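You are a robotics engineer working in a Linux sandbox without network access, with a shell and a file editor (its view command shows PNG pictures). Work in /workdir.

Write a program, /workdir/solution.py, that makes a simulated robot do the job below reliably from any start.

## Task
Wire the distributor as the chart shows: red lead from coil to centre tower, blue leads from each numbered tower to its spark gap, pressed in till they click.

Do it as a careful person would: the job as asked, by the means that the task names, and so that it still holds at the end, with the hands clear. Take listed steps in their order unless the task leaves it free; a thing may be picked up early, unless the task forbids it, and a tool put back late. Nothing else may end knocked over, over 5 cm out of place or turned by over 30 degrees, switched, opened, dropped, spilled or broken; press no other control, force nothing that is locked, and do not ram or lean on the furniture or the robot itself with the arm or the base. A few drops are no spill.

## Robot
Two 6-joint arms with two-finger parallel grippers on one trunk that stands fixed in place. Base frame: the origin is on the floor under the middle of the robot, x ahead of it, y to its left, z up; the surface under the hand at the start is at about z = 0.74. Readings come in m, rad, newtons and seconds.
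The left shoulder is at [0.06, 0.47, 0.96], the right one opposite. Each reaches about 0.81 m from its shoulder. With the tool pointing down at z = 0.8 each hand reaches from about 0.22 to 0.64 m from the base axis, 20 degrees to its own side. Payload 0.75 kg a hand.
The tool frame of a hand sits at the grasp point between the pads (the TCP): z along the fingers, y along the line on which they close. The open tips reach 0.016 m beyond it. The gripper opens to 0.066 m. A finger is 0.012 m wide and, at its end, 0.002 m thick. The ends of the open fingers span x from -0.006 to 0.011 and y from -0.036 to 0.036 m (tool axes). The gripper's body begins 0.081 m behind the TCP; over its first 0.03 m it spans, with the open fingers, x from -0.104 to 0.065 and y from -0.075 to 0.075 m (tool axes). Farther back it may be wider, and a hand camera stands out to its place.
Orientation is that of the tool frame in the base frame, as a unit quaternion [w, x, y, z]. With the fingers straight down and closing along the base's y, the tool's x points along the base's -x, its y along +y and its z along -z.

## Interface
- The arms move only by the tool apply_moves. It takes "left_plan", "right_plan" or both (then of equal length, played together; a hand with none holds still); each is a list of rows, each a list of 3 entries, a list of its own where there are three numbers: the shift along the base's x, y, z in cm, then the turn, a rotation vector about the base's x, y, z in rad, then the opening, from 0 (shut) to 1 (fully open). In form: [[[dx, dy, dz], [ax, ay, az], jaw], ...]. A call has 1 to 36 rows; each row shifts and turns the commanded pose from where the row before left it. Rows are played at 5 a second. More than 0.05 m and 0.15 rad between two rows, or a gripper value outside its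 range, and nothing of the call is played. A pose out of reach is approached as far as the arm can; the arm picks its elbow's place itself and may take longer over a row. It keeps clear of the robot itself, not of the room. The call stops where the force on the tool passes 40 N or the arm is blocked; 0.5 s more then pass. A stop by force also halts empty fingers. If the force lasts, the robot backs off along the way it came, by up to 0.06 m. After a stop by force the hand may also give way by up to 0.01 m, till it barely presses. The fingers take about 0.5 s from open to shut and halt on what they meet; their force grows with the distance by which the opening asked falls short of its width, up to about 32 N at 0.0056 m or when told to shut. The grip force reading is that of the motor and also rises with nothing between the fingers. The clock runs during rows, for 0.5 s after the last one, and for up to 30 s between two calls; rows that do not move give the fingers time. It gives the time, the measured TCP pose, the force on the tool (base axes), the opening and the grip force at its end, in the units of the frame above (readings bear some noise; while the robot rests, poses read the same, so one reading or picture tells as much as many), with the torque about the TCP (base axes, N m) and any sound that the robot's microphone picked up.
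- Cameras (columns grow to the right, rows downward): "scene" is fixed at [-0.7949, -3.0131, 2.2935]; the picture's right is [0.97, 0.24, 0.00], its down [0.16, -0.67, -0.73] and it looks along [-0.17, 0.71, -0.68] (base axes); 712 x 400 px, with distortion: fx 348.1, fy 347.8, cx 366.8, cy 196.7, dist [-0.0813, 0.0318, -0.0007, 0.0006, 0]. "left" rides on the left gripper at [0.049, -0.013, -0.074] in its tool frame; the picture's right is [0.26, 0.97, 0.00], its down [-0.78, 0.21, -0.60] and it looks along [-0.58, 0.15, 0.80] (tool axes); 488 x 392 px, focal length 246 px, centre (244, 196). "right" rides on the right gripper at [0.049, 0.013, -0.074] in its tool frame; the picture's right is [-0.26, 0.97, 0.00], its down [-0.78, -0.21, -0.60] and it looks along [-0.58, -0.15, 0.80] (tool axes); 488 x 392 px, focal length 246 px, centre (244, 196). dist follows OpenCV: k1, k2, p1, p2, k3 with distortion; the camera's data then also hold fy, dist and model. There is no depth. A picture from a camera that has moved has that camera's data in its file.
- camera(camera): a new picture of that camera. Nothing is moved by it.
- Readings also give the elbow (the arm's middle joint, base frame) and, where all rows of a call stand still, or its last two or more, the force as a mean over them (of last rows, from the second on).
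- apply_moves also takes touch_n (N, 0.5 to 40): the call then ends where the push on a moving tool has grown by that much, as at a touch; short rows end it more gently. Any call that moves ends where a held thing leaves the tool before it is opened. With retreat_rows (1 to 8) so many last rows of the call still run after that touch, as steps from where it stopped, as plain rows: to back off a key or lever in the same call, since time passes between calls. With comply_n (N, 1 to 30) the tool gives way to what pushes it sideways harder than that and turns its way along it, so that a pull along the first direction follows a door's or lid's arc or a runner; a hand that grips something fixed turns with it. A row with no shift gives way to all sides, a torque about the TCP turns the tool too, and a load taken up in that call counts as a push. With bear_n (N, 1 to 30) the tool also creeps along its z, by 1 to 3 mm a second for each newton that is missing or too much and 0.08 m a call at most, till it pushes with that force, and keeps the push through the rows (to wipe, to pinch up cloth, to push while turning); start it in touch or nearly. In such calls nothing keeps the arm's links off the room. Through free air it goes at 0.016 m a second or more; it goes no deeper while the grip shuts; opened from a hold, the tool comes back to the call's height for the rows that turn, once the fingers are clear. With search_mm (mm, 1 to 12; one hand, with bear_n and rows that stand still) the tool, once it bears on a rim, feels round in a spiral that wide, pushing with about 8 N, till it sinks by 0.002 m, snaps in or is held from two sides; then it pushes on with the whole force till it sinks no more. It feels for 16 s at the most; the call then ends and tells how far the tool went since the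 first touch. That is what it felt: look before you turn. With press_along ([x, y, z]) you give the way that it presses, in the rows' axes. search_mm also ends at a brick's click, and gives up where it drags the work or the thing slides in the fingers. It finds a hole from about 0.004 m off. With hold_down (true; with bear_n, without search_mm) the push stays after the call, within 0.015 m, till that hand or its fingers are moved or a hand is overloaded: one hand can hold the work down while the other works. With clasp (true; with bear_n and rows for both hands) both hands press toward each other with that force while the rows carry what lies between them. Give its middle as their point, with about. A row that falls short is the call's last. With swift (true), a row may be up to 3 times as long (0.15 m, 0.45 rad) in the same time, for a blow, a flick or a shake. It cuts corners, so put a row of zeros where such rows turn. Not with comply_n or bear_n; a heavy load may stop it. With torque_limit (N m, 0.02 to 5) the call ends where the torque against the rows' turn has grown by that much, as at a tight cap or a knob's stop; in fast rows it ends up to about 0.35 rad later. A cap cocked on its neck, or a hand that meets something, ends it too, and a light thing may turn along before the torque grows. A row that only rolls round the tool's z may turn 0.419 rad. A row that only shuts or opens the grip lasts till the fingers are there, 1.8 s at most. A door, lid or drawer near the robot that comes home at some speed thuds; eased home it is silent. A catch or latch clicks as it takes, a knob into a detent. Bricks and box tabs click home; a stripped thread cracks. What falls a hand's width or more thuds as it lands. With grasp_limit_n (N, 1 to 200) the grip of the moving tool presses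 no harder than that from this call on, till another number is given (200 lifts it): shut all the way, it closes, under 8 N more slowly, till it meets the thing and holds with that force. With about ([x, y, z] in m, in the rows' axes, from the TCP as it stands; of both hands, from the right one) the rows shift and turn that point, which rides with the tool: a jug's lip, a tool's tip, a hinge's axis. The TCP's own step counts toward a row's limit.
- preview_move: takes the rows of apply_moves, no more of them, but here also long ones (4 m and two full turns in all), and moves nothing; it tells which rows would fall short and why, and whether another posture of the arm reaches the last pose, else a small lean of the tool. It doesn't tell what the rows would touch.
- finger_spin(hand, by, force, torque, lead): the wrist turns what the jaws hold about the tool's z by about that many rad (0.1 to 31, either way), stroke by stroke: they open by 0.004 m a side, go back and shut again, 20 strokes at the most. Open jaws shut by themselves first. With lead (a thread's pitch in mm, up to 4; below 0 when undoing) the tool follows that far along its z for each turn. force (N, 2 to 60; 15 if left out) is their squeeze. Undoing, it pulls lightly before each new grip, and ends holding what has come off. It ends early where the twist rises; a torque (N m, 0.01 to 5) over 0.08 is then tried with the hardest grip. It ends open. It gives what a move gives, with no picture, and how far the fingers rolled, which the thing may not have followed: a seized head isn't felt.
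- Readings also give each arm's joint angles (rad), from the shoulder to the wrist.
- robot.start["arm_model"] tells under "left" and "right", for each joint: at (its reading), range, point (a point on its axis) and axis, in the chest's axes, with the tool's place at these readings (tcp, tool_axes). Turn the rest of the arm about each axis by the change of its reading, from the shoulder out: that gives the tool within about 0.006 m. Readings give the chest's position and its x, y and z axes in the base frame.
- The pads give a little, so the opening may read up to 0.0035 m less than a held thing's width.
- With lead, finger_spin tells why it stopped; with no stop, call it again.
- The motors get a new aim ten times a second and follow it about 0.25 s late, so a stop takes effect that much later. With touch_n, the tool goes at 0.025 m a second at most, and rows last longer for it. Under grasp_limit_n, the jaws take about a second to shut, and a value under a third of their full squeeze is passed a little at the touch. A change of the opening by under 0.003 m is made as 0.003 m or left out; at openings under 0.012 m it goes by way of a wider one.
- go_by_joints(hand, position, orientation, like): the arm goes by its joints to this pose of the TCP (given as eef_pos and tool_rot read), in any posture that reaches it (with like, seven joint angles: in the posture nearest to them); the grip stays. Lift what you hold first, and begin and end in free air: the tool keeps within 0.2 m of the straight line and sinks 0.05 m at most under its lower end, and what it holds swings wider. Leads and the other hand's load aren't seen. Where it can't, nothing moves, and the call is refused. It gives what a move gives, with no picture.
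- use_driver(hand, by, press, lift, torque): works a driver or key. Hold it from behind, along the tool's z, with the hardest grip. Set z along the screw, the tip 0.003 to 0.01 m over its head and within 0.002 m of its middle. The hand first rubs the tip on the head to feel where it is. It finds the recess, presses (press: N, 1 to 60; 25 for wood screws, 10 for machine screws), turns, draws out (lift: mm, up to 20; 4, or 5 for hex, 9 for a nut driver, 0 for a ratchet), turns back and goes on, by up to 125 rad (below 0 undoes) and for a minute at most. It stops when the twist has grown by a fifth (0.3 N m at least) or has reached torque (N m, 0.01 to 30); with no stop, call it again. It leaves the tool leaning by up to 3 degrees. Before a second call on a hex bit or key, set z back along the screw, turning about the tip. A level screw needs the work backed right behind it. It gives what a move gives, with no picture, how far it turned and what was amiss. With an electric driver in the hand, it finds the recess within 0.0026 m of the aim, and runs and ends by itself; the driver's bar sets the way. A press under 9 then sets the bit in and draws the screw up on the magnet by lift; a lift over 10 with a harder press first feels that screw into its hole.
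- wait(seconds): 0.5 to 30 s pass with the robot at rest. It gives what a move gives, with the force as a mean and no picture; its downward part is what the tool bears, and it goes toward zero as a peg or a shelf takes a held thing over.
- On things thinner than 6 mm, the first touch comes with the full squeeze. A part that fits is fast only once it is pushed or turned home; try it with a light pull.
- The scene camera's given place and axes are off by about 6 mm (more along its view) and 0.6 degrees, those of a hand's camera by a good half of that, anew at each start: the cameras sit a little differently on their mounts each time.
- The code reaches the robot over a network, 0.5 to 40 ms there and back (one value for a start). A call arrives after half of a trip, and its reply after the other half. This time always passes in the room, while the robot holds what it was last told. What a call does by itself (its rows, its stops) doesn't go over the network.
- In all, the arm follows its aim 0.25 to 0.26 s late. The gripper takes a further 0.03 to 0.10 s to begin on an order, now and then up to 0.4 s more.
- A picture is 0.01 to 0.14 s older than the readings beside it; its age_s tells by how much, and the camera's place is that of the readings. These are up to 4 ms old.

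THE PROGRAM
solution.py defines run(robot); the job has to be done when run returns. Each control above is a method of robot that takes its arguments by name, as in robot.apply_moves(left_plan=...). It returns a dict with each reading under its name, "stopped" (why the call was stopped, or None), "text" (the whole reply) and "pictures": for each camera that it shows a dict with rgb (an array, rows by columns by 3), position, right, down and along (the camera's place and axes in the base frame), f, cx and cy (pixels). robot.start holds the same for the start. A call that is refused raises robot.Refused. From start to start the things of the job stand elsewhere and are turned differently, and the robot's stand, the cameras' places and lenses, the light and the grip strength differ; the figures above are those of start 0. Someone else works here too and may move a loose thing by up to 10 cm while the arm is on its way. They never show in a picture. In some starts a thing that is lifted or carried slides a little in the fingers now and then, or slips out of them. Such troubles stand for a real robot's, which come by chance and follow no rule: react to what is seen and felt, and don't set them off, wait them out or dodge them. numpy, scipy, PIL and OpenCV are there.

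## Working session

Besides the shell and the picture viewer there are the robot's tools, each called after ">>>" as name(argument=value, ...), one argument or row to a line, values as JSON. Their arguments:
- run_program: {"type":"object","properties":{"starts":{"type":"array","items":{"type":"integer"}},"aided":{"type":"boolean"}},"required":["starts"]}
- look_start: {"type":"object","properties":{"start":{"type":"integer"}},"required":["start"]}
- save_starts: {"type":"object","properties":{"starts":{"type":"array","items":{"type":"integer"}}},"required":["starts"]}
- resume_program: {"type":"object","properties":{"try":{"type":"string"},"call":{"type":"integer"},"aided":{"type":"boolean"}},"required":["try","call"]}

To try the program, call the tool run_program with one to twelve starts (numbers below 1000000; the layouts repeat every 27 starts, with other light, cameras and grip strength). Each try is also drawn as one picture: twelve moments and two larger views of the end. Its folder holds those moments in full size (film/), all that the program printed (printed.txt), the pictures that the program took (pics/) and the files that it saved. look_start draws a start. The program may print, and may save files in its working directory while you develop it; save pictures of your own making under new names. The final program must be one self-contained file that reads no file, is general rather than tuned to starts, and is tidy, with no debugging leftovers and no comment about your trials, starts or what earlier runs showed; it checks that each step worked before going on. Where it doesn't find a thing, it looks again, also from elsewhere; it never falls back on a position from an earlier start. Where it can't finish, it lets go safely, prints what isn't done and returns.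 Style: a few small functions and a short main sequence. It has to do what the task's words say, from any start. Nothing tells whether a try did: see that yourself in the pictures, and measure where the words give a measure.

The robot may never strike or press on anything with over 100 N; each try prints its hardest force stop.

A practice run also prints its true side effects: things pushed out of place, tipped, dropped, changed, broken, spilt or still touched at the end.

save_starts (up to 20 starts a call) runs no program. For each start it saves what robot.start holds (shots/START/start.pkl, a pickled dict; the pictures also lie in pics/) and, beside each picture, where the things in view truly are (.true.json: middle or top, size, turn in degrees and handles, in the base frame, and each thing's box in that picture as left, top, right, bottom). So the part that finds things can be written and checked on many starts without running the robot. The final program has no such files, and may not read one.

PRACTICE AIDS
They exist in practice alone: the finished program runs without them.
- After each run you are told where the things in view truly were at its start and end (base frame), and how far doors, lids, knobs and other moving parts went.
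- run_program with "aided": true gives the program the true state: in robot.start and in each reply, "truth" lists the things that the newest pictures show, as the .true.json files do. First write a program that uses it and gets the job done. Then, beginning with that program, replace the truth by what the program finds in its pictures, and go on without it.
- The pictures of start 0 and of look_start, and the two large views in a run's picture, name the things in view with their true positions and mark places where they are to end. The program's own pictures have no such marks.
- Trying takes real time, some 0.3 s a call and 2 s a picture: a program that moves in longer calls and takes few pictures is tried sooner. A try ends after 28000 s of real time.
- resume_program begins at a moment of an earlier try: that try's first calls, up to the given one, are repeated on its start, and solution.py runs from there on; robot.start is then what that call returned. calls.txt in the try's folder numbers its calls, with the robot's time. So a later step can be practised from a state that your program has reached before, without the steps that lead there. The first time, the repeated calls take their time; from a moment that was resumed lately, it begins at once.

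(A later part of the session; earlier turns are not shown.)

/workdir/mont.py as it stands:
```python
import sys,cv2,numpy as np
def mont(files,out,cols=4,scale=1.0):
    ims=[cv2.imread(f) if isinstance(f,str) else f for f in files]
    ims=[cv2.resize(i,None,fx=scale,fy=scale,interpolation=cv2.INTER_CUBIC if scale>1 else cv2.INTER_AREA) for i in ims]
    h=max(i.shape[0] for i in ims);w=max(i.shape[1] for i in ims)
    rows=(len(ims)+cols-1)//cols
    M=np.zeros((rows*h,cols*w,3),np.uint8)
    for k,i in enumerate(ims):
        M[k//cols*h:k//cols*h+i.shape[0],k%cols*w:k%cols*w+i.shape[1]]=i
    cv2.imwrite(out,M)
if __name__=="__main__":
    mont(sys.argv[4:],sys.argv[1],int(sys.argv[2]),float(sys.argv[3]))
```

View /workdir/pics/m6.png

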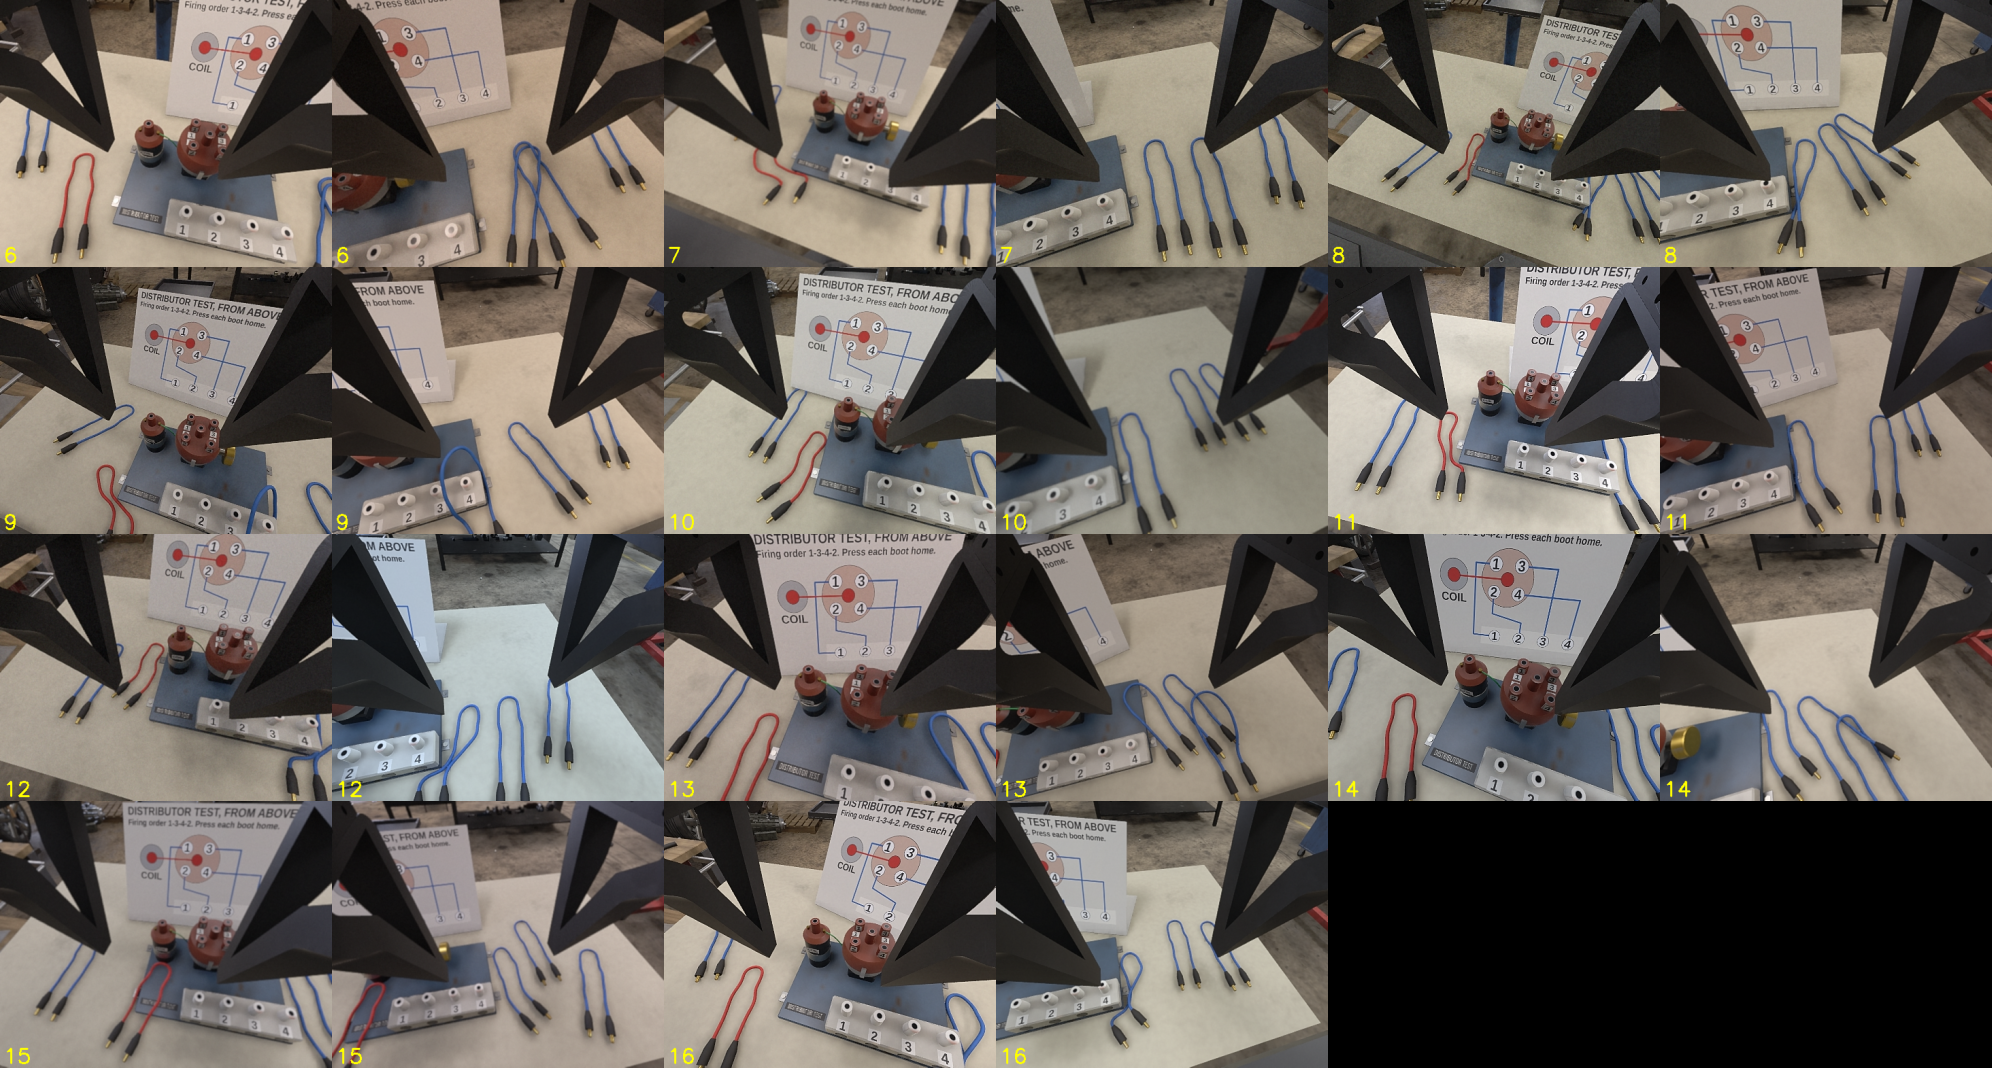

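View /workdir/pics/m17.png

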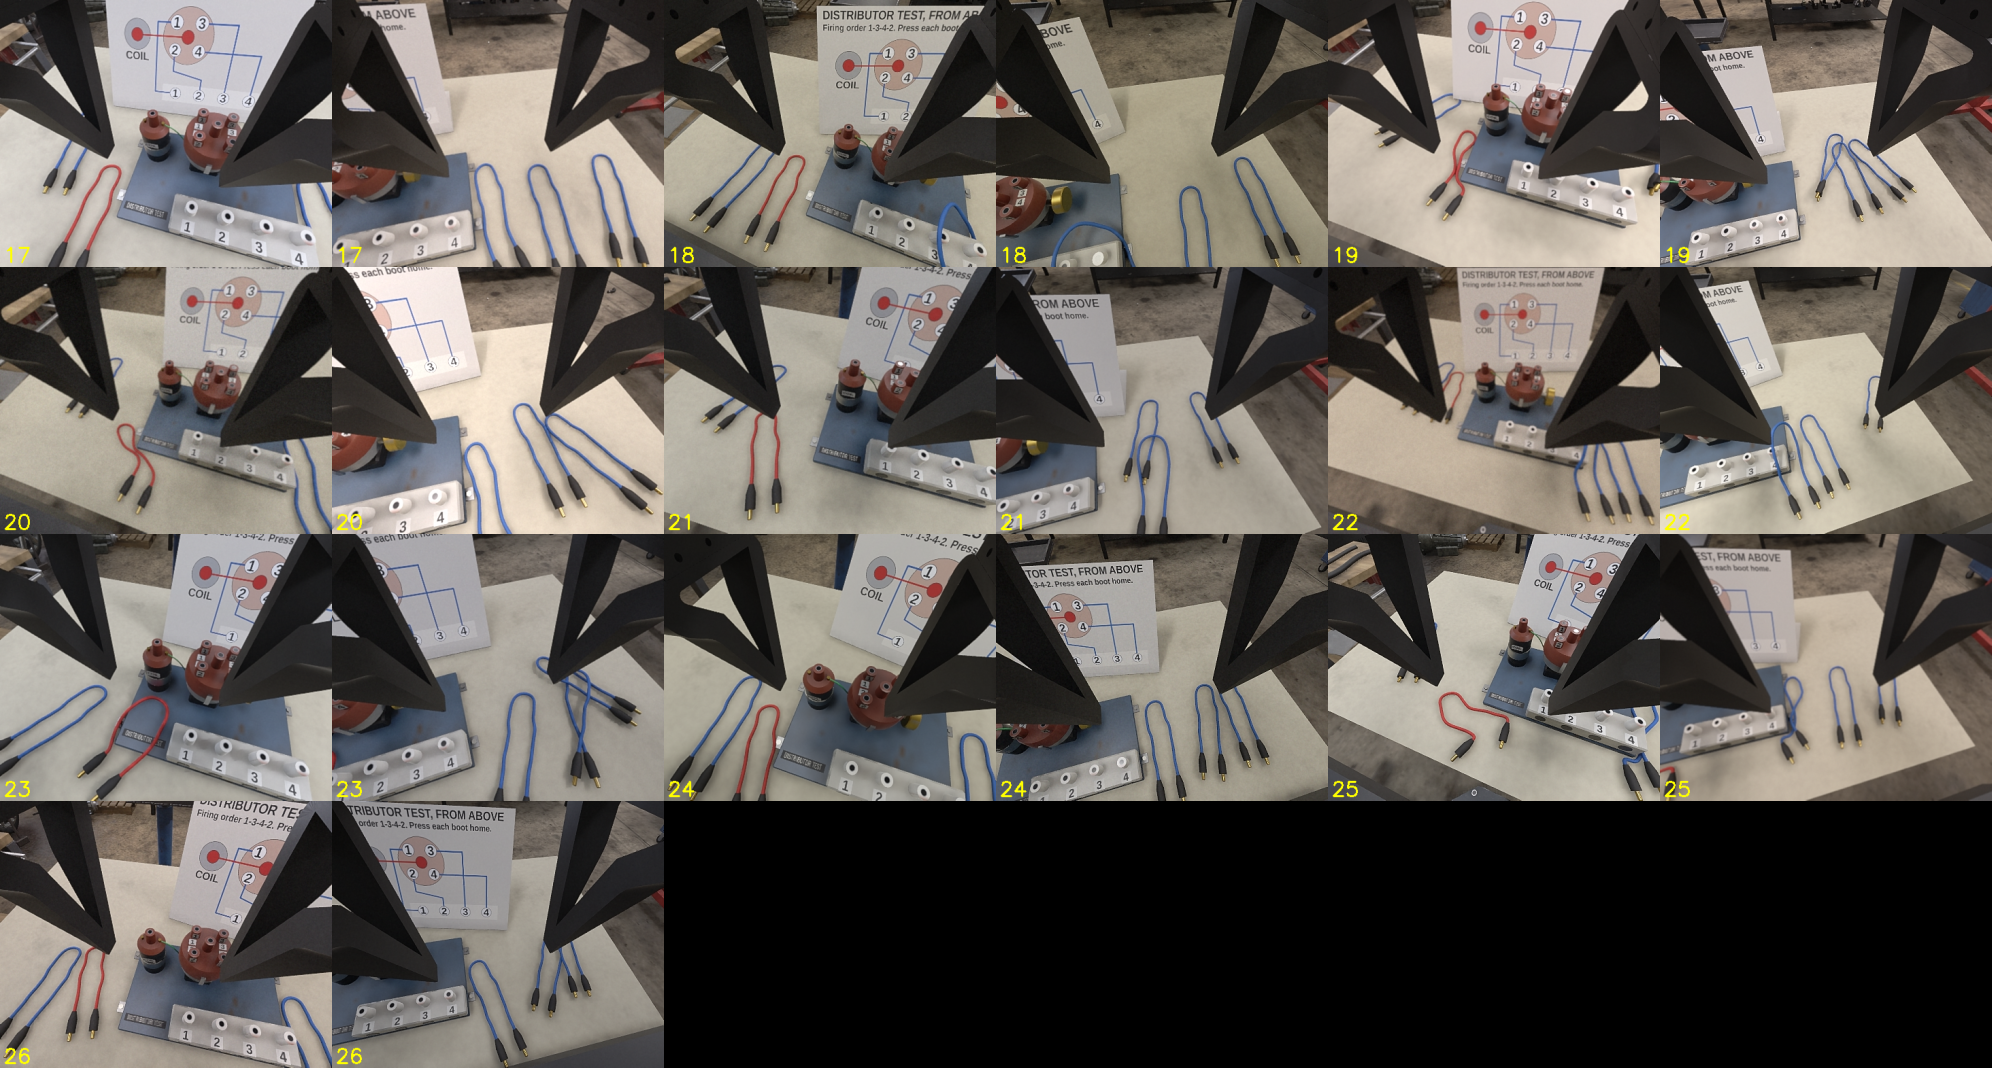

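```bash
cd /workdir; cat > solution.py <<'E'
import numpy as np, pickle, cv2
from scipy.spatial.transform import Rotation as Rot

def pose(r,h):
    q=r[h+'_tool_rot']
    return np.array(r[h+'_eef_pos']), Rot.from_quat([q[1],q[2],q[3],q[0]]).as_matrix()
def toolR(yaw,pitch):
    return (Rot.from_euler('z',yaw,degrees=True)*Rot.from_euler('y',pitch,degrees=True)).as_matrix()@np.diag([-1.,1,-1])
def run(robot):
    r=robot.start
    print([a for a in dir(robot) if not a.startswith('__')])
    print(r.get('truth'))
    cmd={h:pose(r,h) for h in('left','right')}
    log=[]
    def go(h,p,R,jaw=1):
        p0,R0=cmd[h]; d=np.array(p)-p0; w=Rot.from_matrix(R@R0.T).as_rotvec()
        n=int(max(np.linalg.norm(d)/0.03,np.linalg.norm(w)/0.12))+1
        rows=[[list(d*100/n),list(w/n),jaw]]*n+[[[0,0,0],[0,0,0],jaw]]*2
        r=robot.apply_moves(**{h+'_plan':rows}); cmd[h]=(np.array(p),R)
        print(h,p,r['text'],list(r['pictures'].keys()) if r.get('pictures') else None)
        c=robot.camera(camera=h); print(c['text'],list(c.keys()))
        log.append((h,p,R,r,c))
    go('right',[0.35,-0.3,1.0],toolR(0,0))
    go('left',[0.42,0.08,0.97],toolR(0,30))
    go('left',[0.45,0.03,0.95],toolR(0,10))
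    go('left',[0.33,0.03,0.88],toolR(0,20))
    go('left',[0.28,0.03,0.88],toolR(0,-30))
    go('left',[0.38,0.08,0.90],toolR(0,-45))
    go('left',[0.38,0.15,0.90],toolR(-50,-45))
    go('left',[0.33,0.37,0.88],toolR(0,0))
    go('left',[0.31,0.37,0.79],toolR(0,0))
    go('left',[0.31,0.37,0.82],toolR(0,0),0.25)
    go('left',[0.31,0.37,0.85],toolR(0,45),0.25)
    go('left',[0.31,0.37,0.85],toolR(0,45),0)
    pickle.dump(log,open('log.pkl','wb'))
E
```

```text
(no output)
```

>>> run_program(
  starts=[0],
  aided=true,
)

```text
start 0: the program ran to its end; ended at 23 s after 24 calls; force stops 0; side effects: none; picture: runs/003_start0/film.png
truly, at the start (base frame, m): red ignition lead middle [0.365, 0.243, 0.747]; lead boot middle [0.275, 0.212, 0.748], turned -73.0 degrees; lead boot middle [0.272, 0.19, 0.75], turned -67.0 degrees; blue ignition lead middle [0.452, 0.363, 0.744]; lead boot middle [0.333, 0.396, 0.748], turned -95.0 degrees; lead boot middle [0.329, 0.352, 0.748], turned -95.0 degrees; blue ignition lead middle [0.375, -0.177, 0.744]; blue ignition lead middle [0.429, -0.263, 0.746]; lead boot middle [0.316, -0.229, 0.75], turned 67.0 degrees; lead boot middle [0.308, -0.263, 0.748], turned 94.0 degrees; blue ignition lead middle [0.403, -0.387, 0.744]; lead boot middle [0.28, -0.39, 0.748], turned -79.0 degrees; lead boot middle [0.285, -0.433, 0.748], turned -78.0 degrees; wiring chart middle [0.699, 0.027, 0.873], turned -79.0 degrees
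truly, at the end (base frame, m): blue ignition lead middle [0.452, 0.363, 0.744]; blue ignition lead middle [0.375, -0.177, 0.744]; blue ignition lead middle [0.429, -0.263, 0.746]; lead boot middle [0.316, -0.229, 0.75], turned 67.0 degrees; lead boot middle [0.308, -0.263, 0.748], turned 94.0 degrees; blue ignition lead middle [0.403, -0.387, 0.744]; lead boot middle [0.28, -0.39, 0.748], turned -79.0 degrees; lead boot middle [0.285, -0.433, 0.748], turned -78.0 degrees
175]
left_elbow: [0.0837, 0.4649, 1.265]
right_eef_pos: [0.3515, -0.3, 0.999]
right_tool_rot: [-0.004, 0.001, 1.0, -0.003]
right_contact_force: [4.3, 1.7, 1.3]
right_mean force: [3.92, 2.37, 0.71]
right_wrist_torque: [-0.05, 0.04, -0.02]
right_width: 0.066
right_grip_force: 0.1
right_joint angles: [0.527, -0.042, 0.0, 1.826, 0.0, 1.37, 0.527]
right_elbow: [0.1001, -0.4459, 1.2618]
left joints allow a turn about the tool's z of: [3.142, -2.793]
chest position: [-0.0, 0.0001, 0.96]
chest axes: [[1.0, 0.0, 0.0], [0.0, 1.0, 0.0], [0.0, 0.0, 1.0]] None
taken ['stopped', 'text', 'taken', 'truth', 'pictures']
left [0.31, 0.37, 0.85] time: 21.8
left_eef_pos: [0.2596, 0.4171, 0.8896]
left_tool_rot: [-0.453, -0.005, 0.891, -0.005]
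left_contact_force: [-2.7, 0.2, 0.6]
left_mean force: [-2.59, 0.15, 0.25]
left_wrist_torque: [0.06, -0.12, -0.02]
left_width: 0.0163
left_grip_force: 0.1
left_joint angles: [0.138, 0.34, 0.0, 2.033, 0.126, 1.703, 0.103]
left_elbow: [0.2151, 0.4489, 1.2231]
right_eef_pos: [0.3515, -0.3, 0.999]
right_tool_rot: [-0.004, 0.001, 1.0, -0.003]
right_contact_force: [3.4, 2.1, 0.7]
right_mean force: [3.48, 2.08, 0.49]
right_wrist_torque: [-0.04, 0.01, -0.02]
right_width: 0.066
right_grip_force: 0.0
right_joint angles: [0.527, -0.042, 0.0, 1.826, 0.0, 1.37, 0.527]
right_elbow: [0.1001, -0.4459, 1.2618]
left joints allow a turn about the tool's z of: [3.142, -2.967]
chest position: [-0.0, 0.0001, 0.96]
chest axes: [[1.0, 0.0, 0.0], [0.0, 1.0, 0.0], [0.0, 0.0, 1.0]] None
taken ['stopped', 'text', 'taken', 'truth', 'pictures']
left [0.31, 0.37, 0.85] time: 23.2
left_eef_pos: [0.2596, 0.4171, 0.8896]
left_tool_rot: [-0.453, -0.005, 0.891, -0.005]
left_contact_force: [-2.0, -0.2, 0.3]
left_mean force: [-2.77, 0.41, 0.49]
left_wrist_torque: [0.03, -0.01, 0.0]
left_width: 0.0
left_grip_force: 23.7
left_joint angles: [0.138, 0.34, 0.0, 2.033, 0.126, 1.703, 0.101]
left_elbow: [0.2151, 0.4489, 1.2231]
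right_eef_pos: [0.3515, -0.3, 0.999]
right_tool_rot: [-0.004, 0.001, 1.0, -0.003]
right_contact_force: [3.9, 2.4, 0.7]
right_mean force: [3.4, 2.17, 0.79]
right_wrist_torque: [-0.04, 0.05, -0.01]
right_width: 0.066
right_grip_force: 0.1
right_joint angles: [0.527, -0.042, 0.0, 1.826, 0.0, 1.37, 0.527]
right_elbow: [0.1001, -0.4459, 1.2618]
left joints allow a turn about the tool's z of: [3.142, -2.967]
chest position: [-0.0, 0.0001, 0.96]
chest axes: [[1.0, 0.0, 0.0], [0.0, 1.0, 0.0], [0.0, 0.0, 1.0]] None
taken ['stopped', 'text', 'taken', 'truth', 'pictures']
```

```bash
cd /workdir; ls -R runs/003_start0 | head -80; cat runs/003_start0/calls.txt; grep -v -E '^right_|chest' runs/003_start0/printed.txt | cut -c1-250 | head -120
```

```text
runs/003_start0:
calls.txt
film
film.png
log.pkl
pics
printed.txt
solution.py

runs/003_start0/film:
00_0s.png
01_0s.png
02_7s.png
03_7s.png
04_7s.png
05_13s.png
06_13s.png
07_19s.png
08_19s.png
09_19s.png
10_23s.png
11_23s.png

runs/003_start0/pics:
000_left.json
000_left.png
000_right.json
000_right.png
000_scene.json
000_scene.png
002_right.json
002_right.png
004_left.json
004_left.png
006_left.json
006_left.png
009_left.json
009_left.png
011_left.json
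011_left.png
013_left.json
013_left.png
016_left.json
016_left.png
018_left.json
018_left.png
020_left.json
020_left.png
023_left.json
023_left.png
025_left.json
025_left.png
027_left.json
027_left.png
1 1.8 s apply_moves
2 1.8 s camera
3 3.2 s apply_moves
4 3.3 s camera
5 4.4 s apply_moves
6 4.5 s camera
7 6.5 s apply_moves
8 6.5 s camera
9 9.1 s apply_moves
10 9.1 s camera
11 10.9 s apply_moves
12 10.9 s camera
13 13.5 s apply_moves
14 13.5 s camera
15 16.4 s apply_moves
16 16.5 s camera
17 18.2 s apply_moves
18 18.3 s camera
19 19.4 s apply_moves
20 19.4 s camera
21 21.8 s apply_moves
22 21.8 s camera
23 23.2 s apply_moves
24 23.2 s camera
['Refused', '_answer', '_n', 'start']
[{'name': 'red ignition lead', 'centre': [0.365, 0.243, 0.747], 'corners': [[0.425, 0.277, 0.745], [0.299, 0.219, 0.748], [0.295, 0.2, 0.751], [0.435, 0.246, 0.743]], 'top_z': 0.754}, {'name': 'lead boot', 'centre': [0.275, 0.212, 0.748], 'size': [0.
right [0.35, -0.3, 1.0] time: 1.8
left_eef_pos: [0.3408, 0.0917, 1.0389]
left_tool_rot: [-0.004, 0.003, 1.0, 0.007]
left_contact_force: [0.6, 1.4, -0.3]
left_mean force: [-0.69, 0.84, -0.4]
left_wrist_torque: [-0.08, -0.01, 0.0]
left_width: 0.066
left_grip_force: 0.1
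left_joint angles: [0.932, 0.417, 0.0, 1.059, 0.0, 1.682, 0.927]
left_elbow: [0.1651, 0.3287, 1.2099]
right joints allow a turn about the tool's z of: [2.443, -3.491]
taken ['stopped', 'text', 'taken', 'truth', 'pictures']
left [0.42, 0.08, 0.97] time: 3.2
left_eef_pos: [0.4018, 0.0863, 0.9911]
left_tool_rot: [-0.192, -0.005, 0.981, -0.003]
left_contact_force: [-2.8, 1.8, -0.4]
left_wrist_torque: [-0.04, -0.11, 0.04]
left_width: 0.066
left_grip_force: 0.1
left_joint angles: [0.742, 0.979, 0.0, 0.257, 0.319, 2.168, 0.897]
left_elbow: [0.268, 0.279, 1.0779]
left hand out of reach, approached as far as the arm can: row 4 (row 4: joint 5 at its end (1 is at the shoulder); short by 0.006 m and 0.035 rad)
left joints allow a turn about the tool's z of: [3.84, -2.094]
taken ['stopped', 'text', 'taken', 'truth', 'pictures']
left [0.45, 0.03, 0.95] time: 4.4
left_eef_pos: [0.403, 0.0759, 0.9732]
left_tool_rot: [-0.174, -0.004, 0.985, 0.004]
left_contact_force: [-0.7, 0.3, -1.6]
left_wrist_torque: [-0.05, -0.05, 0.03]
left_width: 0.066
left_grip_force: 0.0
left_joint angles: [0.764, 0.993, 0.0, 0.283, 0.278, 2.112, 0.887]
left_elbow: [0.265, 0.273, 1.0741]
left hand out of reach, approached as far as the arm can: row 1 (row 1: the arm is stretched; short by 0.012 m and 0.052 rad)
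left joints allow a turn about the tool's z of: [3.84, -2.094]
taken ['stopped', 'text', 'taken', 'truth', 'pictures']
left [0.33, 0.03, 0.88] time: 6.5
left_eef_pos: [0.2821, 0.0793, 0.9056]
left_tool_rot: [-0.257, -0.007, 0.966, 0.009]
left_contact_force: [2.2, -3.4, -1.3]
left_mean force: [3.54, -4.29, -1.19]
left_wrist_torque: [0.06, 0.0, -0.04]
left_width: 0.066
left_grip_force: 0.0
left_joint angles: [0.887, 0.618, 0.0, 1.262, 0.387, 1.618, 0.848]
left_elbow: [0.2011, 0.298, 1.1701]
left joints allow a turn about the tool's z of: [3.84, -2.094]
taken ['stopped', 'text', 'taken', 'truth', 'pictures']
left [0.28, 0.03, 0.88] time: 9.1
left_eef_pos: [0.2329, 0.0779, 0.9092]
left_tool_rot: [0.182, 0.003, 0.983, 0.008]
left_contact_force: [1.3, -4.2, -1.2]
left_mean force: [1.28, -4.41, -0.7]
left_wrist_torque: [0.07, 0.06, 0.05]
left_width: 0.066
left_grip_force: 0.1
left_joint angles: [1.319, 0.281, 0.0, 1.759, -0.41, 1.059, 1.508]
left_elbow: [0.095, 0.3341, 1.232]
left joints allow a turn about the tool's z of: [4.538, -1.396]
taken ['stopped', 'text', 'taken', 'truth', 'pictures']
left [0.38, 0.08, 0.9] time: 10.9
left_eef_pos: [0.3303, 0.1307, 0.9298]
left_tool_rot: [0.307, 0.008, 0.952, 0.005]
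left_contact_force: [1.9, -2.2, -1.3]
left_mean force: [1.7, -3.78, -0.84]
left_wrist_torque: [0.12, -0.01, 0.04]
left_width: 0.066
left_grip_force: 0.0
left_joint angles: [1.147, 0.188, 0.0, 1.913, -0.742, 0.909, 1.56]
left_elbow: [0.1071, 0.3649, 1.244]
left joints allow a turn about the tool's z of: [4.538, -1.396]
taken ['stopped', 'text', 'taken', 'truth', 'pictures']
left [0.38, 0.15, 0.9] time: 13.5
left_eef_pos: [0.3318, 0.1959, 0.9348]
left_tool_rot: [0.271, 0.405, 0.863, -0.136]
left_contact_force: [3.0, -2.4, -0.4]
left_mean force: [2.35, -2.31, -0.45]
left_wrist_torque: [0.05, -0.01, -0.02]
left_width: 0.066
left_grip_force: 0.0
left_joint angles: [0.74, -0.122, 0.0, 2.283, 0.253, 0.382, -0.344]
left_elbow: [0.077, 0.455, 1.265]
left joints allow a turn about the tool's z of: [2.618, -3.316]
taken ['stopped', 'text', 'taken', 'truth', 'pictures']
left [0.33, 0.37, 0.88] time: 16.4
left_eef_pos: [0.2786, 0.4162, 0.9191]
left_tool_rot: [-0.078, 0.001, 0.997, -0.01]
left_contact_force: [-2.0, 0.8, -0.5]
left_mean force: [-2.61, 0.64, -0.95]
left_wrist_torque: [-0.04, -0.11, 0.01]
left_width: 0.066
left_grip_force: 0.0
left_joint angles: [0.197, -0.213, 0.0, 2.306, 0.054, 1.201, 0.171]
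left_elbow: [0.0551, 0.471, 1.266]
left joints allow a turn about the tool's z of: [3.142, -2.793]
taken ['stopped', 'text', 'taken', 'truth', 'pictures']
left [0.31, 0.37, 0.79] time: 18.2
left_eef_pos: [0.2648, 0.4185, 0.8318]
left_tool_rot: [-0.074, -0.002, 0.997, -0.009]
left_contact_force: [0.7, -0.2, 1.1]
left_mean force: [0.75, 0.2, 1.49]
left_wrist_torque: [0.05, 0.09, 0.0]
left_width: 0.066
left_grip_force: 0.2
left_joint angles: [0.202, -0.033, 0.0, 2.491, 0.065, 0.827, 0.157]
left_elbow: [0.1089, 0.4599, 1.262]
left joints allow a turn about the tool's z of: [3.142, -2.793]
taken ['stopped', 'text', 'taken', 'truth', 'pictures']
left [0.31, 0.37, 0.82] time: 19.4
left_eef_pos: [0.2591, 0.4184, 0.8566]
left_tool_rot: [-0.084, -0.002, 0.996, -0.006]
left_contact_force: [0.1, 0.9, -2.4]
left_mean force: [-0.17, 0.39, -2.31]
left_wrist_torque: [-0.04, -0.09, 0.02]
left_width: 0.0163
left_grip_force: 0.1
left_joint angles: [0.208, -0.115, 0.0, 2.468, 0.058, 0.953, 0.175]
left_elbow: [0.0837, 0.4649, 1.265]
```

View /workdir/runs/003_start0/film.png

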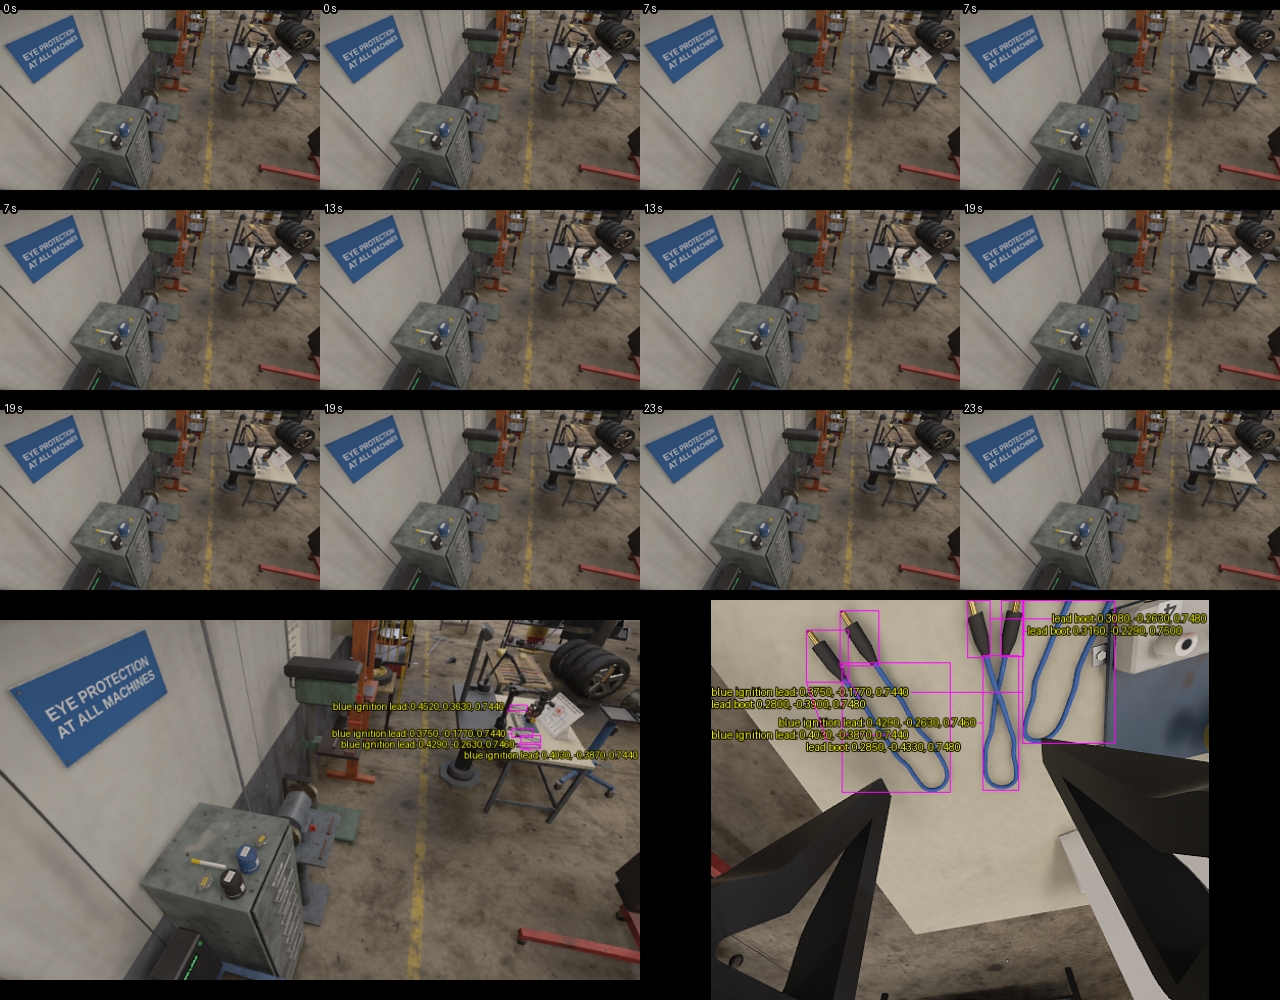

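```bash
cd /workdir; python3 - <<'E'
import pickle,cv2,numpy as np,json,glob
from mont import mont
fs=sorted(glob.glob('runs/003_start0/pics/0*_left.png'))[1:]
mont([cv2.rotate(cv2.imread(f),cv2.ROTATE_180) for f in fs],'pics/a.png',4,1)
E
cat runs/003_start0/pics/009_left.json; cat runs/003_start0/pics/025_left.json
```

```text
{"position": [0.2771, 0.0639, 0.9936], "right": [-0.2302, 0.9619, 0.1477], "down": [0.968, 0.2108, 0.1358], "along": [0.0995, 0.1742, -0.9797], "f": 246.3, "cx": 244.0, "cy": 196.0, "age_s": 0.043}{"position": [0.2912, 0.4046, 0.9724], "right": [-0.1628, 0.9656, 0.203], "down": [0.9363, 0.2161, -0.2769], "along": [-0.3111, 0.1449, -0.9392], "f": 246.3, "cx": 244.0, "cy": 196.0, "age_s": 0.034}
```

View /workdir/pics/a.png

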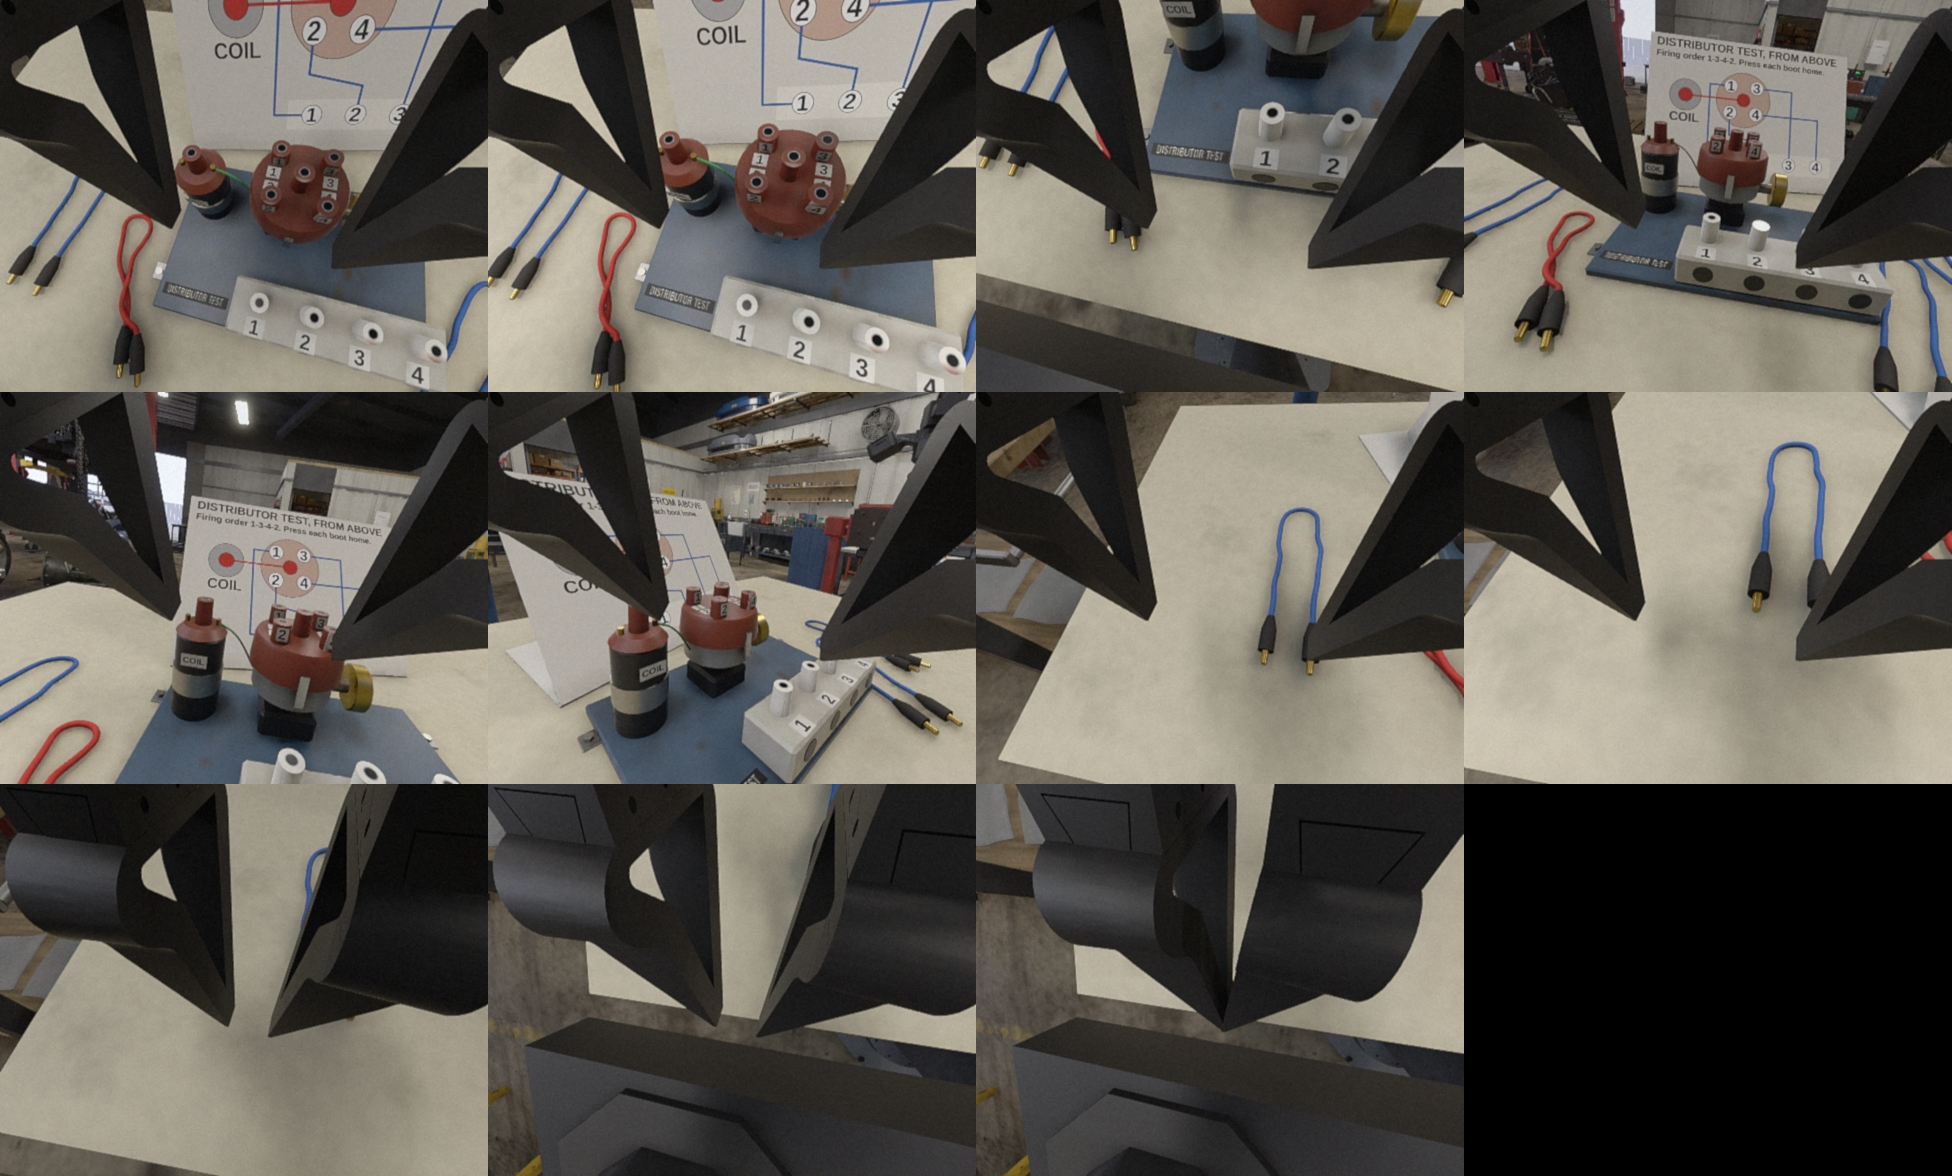

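```bash
mkdir -p /workdir/dev; cd /workdir; cat > dev/kin.py <<'E'
import numpy as np, cv2
from scipy.spatial.transform import Rotation as Rot

DOWN = np.diag([-1.0, 1.0, -1.0])
def rotv(v):
    return cv2.Rodrigues(np.asarray(v, float))[0]
def logr(R):
    return Rot.from_matrix(R).as_rotvec()
def toolR(yaw, pitch, roll=0):
    return rotv([0, 0, np.radians(yaw)]) @ rotv([0, np.radians(pitch), 0]) @ DOWN @ rotv([0, 0, np.radians(roll)])
def pose(r, h):
    q = r[h + '_tool_rot']
    return np.array(r[h + '_eef_pos'], float), Rot.from_quat([q[1], q[2], q[3], q[0]]).as_matrix()

class Chain:
    def __init__(s, start, h):
        m = start['arm_model'][h]
        s.idx = [0, 1, 3, 4, 5, 6]
        c = np.array(start['chest position']); A = np.array(start['chest axes']).T
        s.at = np.array(m['at'])[s.idx]; s.rng = np.array(m['range'])[s.idx]
        s.pt = np.array(m['point'])[s.idx] @ A.T + c
        s.ax = np.array(m['axis'])[s.idx] @ A.T
        s.ax /= np.linalg.norm(s.ax, axis=1)[:, None]
        s.tcp = A @ m['tcp'] + c; s.R = A @ np.array(m['tool_axes']).T
    def fk(s, q):
        R = np.eye(3); t = np.zeros(3); P = []; W = []
        for a, p, d in zip(s.ax, s.pt, q - s.at):
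            P.append(R @ p + t); W.append(R @ a)
            Q = rotv(a * d); t = t + R @ (p - Q @ p); R = R @ Q
        return R @ s.tcp + t, R @ s.R, np.array(P), np.array(W)
    def ik(s, p, R, q):
        q = np.array(q, float)
        for _ in range(60):
            p0, R0, P, W = s.fk(q)
            e = np.r_[p - p0, 0.2 * logr(R @ R0.T)]
            if np.linalg.norm(e) < 2e-4: return q, True
            J = np.r_[np.cross(W, p0 - P).T, 0.2 * W.T]
            dq = J.T @ np.linalg.solve(J @ J.T + 1e-5 * np.eye(6), e)
            q = np.clip(q + dq / max(1, np.abs(dq).max() / 0.3), s.rng[:, 0], s.rng[:, 1])
        return q, False
E
cat > /tmp/t.py <<'E'
import sys; sys.path.insert(0,'dev')
from kin import *
import pickle
np.set_printoptions(precision=3,suppress=True)
for i in range(8):
    s=pickle.load(open(f'shots/{i}/start.pkl','rb'))
    print(s['chest position'],s['left_eef_pos'],s['right_eef_pos'],np.array(s['arm_model']['left']['point'])[1], s['pictures']['left']['f'],s['pictures']['right']['f'], list(s['pictures']['left'].keys()))
    for h in('left','right'):
        p,R=pose(s,h);c=s['pictures'][h]
        print('   ',R.T@(np.array(c['position'])-p),R.T@c['along'],R.T@c['right'])
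s=pickle.load(open('shots/0/start.pkl','rb'))
log=pickle.load(open('runs/003_start0/log.pkl','rb'))
C=Chain(s,'left')
for h,p,R,r,c in log[1:]:
    q=np.array(r['left_joint angles'])[C.idx]
    p0,R0=pose(r,'left'); p1,R1,_,_=C.fk(q)
    print((p1-p0)*1000,np.degrees(logr(R1@R0.T)))
print(C.fk(np.zeros(6)))
print(Chain(s,'right').fk(np.zeros(6)))
print(r.keys()); print(c['pictures']['left'].keys(), c['taken'])
E
python3 /tmp/t.py
```

```text
[-0.0, 0.0001, 0.96] [0.3408, 0.0917, 1.0389] [0.3683, -0.1958, 1.0173] [0.06 0.47 0.  ] 246.3 246.3 ['position', 'right', 'down', 'along', 'f', 'cx', 'cy', 'age_s', 'rgb']
    [ 0.049 -0.013 -0.074] [-0.575  0.152  0.804] [0.255 0.967 0.   ]
    [ 0.048  0.012 -0.075] [-0.575 -0.155  0.803] [-0.258  0.966  0.001]
[0.0, -0.0001, 0.96] [0.3428, 0.0814, 1.0169] [0.3948, -0.2745, 1.0677] [0.06 0.47 0.  ] 246.3 246.3 ['position', 'right', 'down', 'along', 'f', 'cx', 'cy', 'age_s', 'rgb']
    [ 0.048 -0.013 -0.074] [-0.576  0.154  0.803] [ 0.256  0.967 -0.001]
    [ 0.049  0.012 -0.075] [-0.576 -0.154  0.803] [-0.256  0.967  0.001]
[-0.0, -0.0, 0.9601] [0.3242, 0.139, 1.0172] [0.2657, -0.1128, 1.0667] [0.06 0.47 0.  ] 246.3 246.3 ['position', 'right', 'down', 'along', 'f', 'cx', 'cy', 'age_s', 'rgb']
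    [ 0.048 -0.014 -0.074] [-0.577  0.154  0.802] [ 0.256  0.967 -0.001]
    [ 0.048  0.012 -0.075] [-0.578 -0.153  0.801] [-0.257  0.966 -0.001]
[-0.0001, -0.0001, 0.96] [0.3493, 0.0491, 1.0171] [0.333, -0.2522, 1.1123] [0.06 0.47 0.  ] 246.3 246.3 ['position', 'right', 'down', 'along', 'f', 'cx', 'cy', 'age_s', 'rgb']
    [ 0.049 -0.013 -0.074] [-0.576  0.152  0.803] [0.255 0.967 0.   ]
    [ 0.048  0.012 -0.075] [-0.577 -0.156  0.802] [-0.258  0.966  0.002]
[-0.0, -0.0001, 0.9601] [0.2873, 0.0164, 1.076] [0.4191, -0.3221, 1.0673] [0.06 0.47 0.  ] 246.3 246.3 ['position', 'right', 'down', 'along', 'f', 'cx', 'cy', 'age_s', 'rgb']
    [ 0.048 -0.013 -0.074] [-0.576  0.153  0.803] [ 0.256  0.967 -0.001]
    [ 0.048  0.012 -0.075] [-0.577 -0.153  0.802] [-0.258  0.966 -0.002]
[0.0, -0.0, 0.96] [0.3261, 0.1357, 1.0175] [0.2643, -0.1162, 1.0793] [0.06 0.47 0.  ] 246.3 246.3 ['position', 'right', 'down', 'along', 'f', 'cx', 'cy', 'age_s', 'rgb']
    [ 0.048 -0.013 -0.074] [-0.576  0.153  0.803] [ 0.256  0.967 -0.001]
    [ 0.049  0.012 -0.075] [-0.576 -0.153  0.803] [-0.257  0.966 -0.   ]
[0.0, 0.0001, 0.9602] [0.3144, 0.1611, 1.0381] [0.3313, -0.12, 1.0167] [0.06 0.47 0.  ] 246.3 246.3 ['position', 'right', 'down', 'along', 'f', 'cx', 'cy', 'age_s', 'rgb']
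    [ 0.048 -0.013 -0.074] [-0.577  0.153  0.802] [0.256 0.967 0.   ]
    [ 0.048  0.012 -0.075] [-0.578 -0.153  0.802] [-0.257  0.966 -0.   ]
[0.0002, 0.0001, 0.9599] [0.2646, 0.1155, 1.0776] [0.3284, -0.128, 1.0171] [0.06 0.47 0.  ] 246.3 246.3 ['position', 'right', 'down', 'along', 'f', 'cx', 'cy', 'age_s', 'rgb']
    [ 0.048 -0.014 -0.074] [-0.576  0.153  0.803] [0.257 0.966 0.001]
    [ 0.048  0.012 -0.075] [-0.577 -0.155  0.802] [-0.258  0.966  0.001]
[-0.08   0.34   0.346] [ 0.068 -0.073 -0.011]
[0.223 0.391 0.495] [-0.031  0.142  0.082]
[-0.597 -0.084 -0.101] [ 0.038  0.051 -0.053]
[-0.222 -0.155  0.186] [-0.067  0.121  0.018]
[-0.271 -0.133 -0.179] [-0.024  0.039 -0.029]
[0.509 0.279 0.218] [-0.013 -0.064  0.03 ]
[-0.187  0.059 -0.209] [-0.003  0.099  0.006]
[-0.119 -0.065 -0.174] [-0.02  -0.001 -0.046]
[-0.325  0.102 -0.147] [-0.012  0.039  0.07 ]
[ 0.27   0.115 -0.071] [ 0.038 -0.024  0.038]
[ 0.27   0.115 -0.071] [-0.055 -0.026 -0.029]
(array([0.119, 0.47 , 1.76 ]), array([[ 1.   ,  0.001, -0.001],
       [-0.001,  1.   , -0.   ],
       [ 0.001,  0.   ,  1.   ]]), array([[0.06 , 0.47 , 0.912],
       [0.06 , 0.47 , 0.96 ],
       [0.12 , 0.47 , 1.26 ],
       [0.12 , 0.47 , 1.46 ],
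       [0.119, 0.47 , 1.56 ],
       [0.119, 0.47 , 1.665]]), array([[ 0.,  0., -1.],
       [-0.,  1.,  0.],
       [-0.,  1.,  0.],
       [ 0.,  0., -1.],
       [-0.,  1.,  0.],
       [ 0.,  0., -1.]]))
(array([ 0.12, -0.47,  1.76]), array([[ 1.   , -0.001, -0.001],
       [ 0.001,  1.   , -0.   ],
       [ 0.001, -0.   ,  1.   ]]), array([[ 0.06 , -0.47 ,  0.912],
       [ 0.06 , -0.47 ,  0.96 ],
       [ 0.12 , -0.47 ,  1.26 ],
       [ 0.12 , -0.47 ,  1.46 ],
       [ 0.12 , -0.47 ,  1.56 ],
       [ 0.12 , -0.47 ,  1.665]]), array([[ 0.,  0.,  1.],
       [ 0.,  1.,  0.],
       [ 0.,  1., -0.],
       [-0.,  0.,  1.],
       [ 0.,  1., -0.],
       [-0.,  0.,  1.]]))
dict_keys(['stopped', 'text', 'time', 'left_eef_pos', 'left_tool_rot', 'left_contact_force', 'left_mean force', 'left_wrist_torque', 'left_width', 'left_grip_force', 'left_joint angles', 'left_elbow', 'right_eef_pos', 'right_tool_rot', 'right_contact_force', 'right_mean force', 'right_wrist_torque', 'right_width', 'right_grip_force', 'right_joint angles', 'right_elbow', "left joints allow a turn about the tool's z of", 'chest position', 'chest axes', 'truth', 'pictures'])
dict_keys(['position', 'right', 'down', 'along', 'f', 'cx', 'cy', 'age_s', 'rgb']) 
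```

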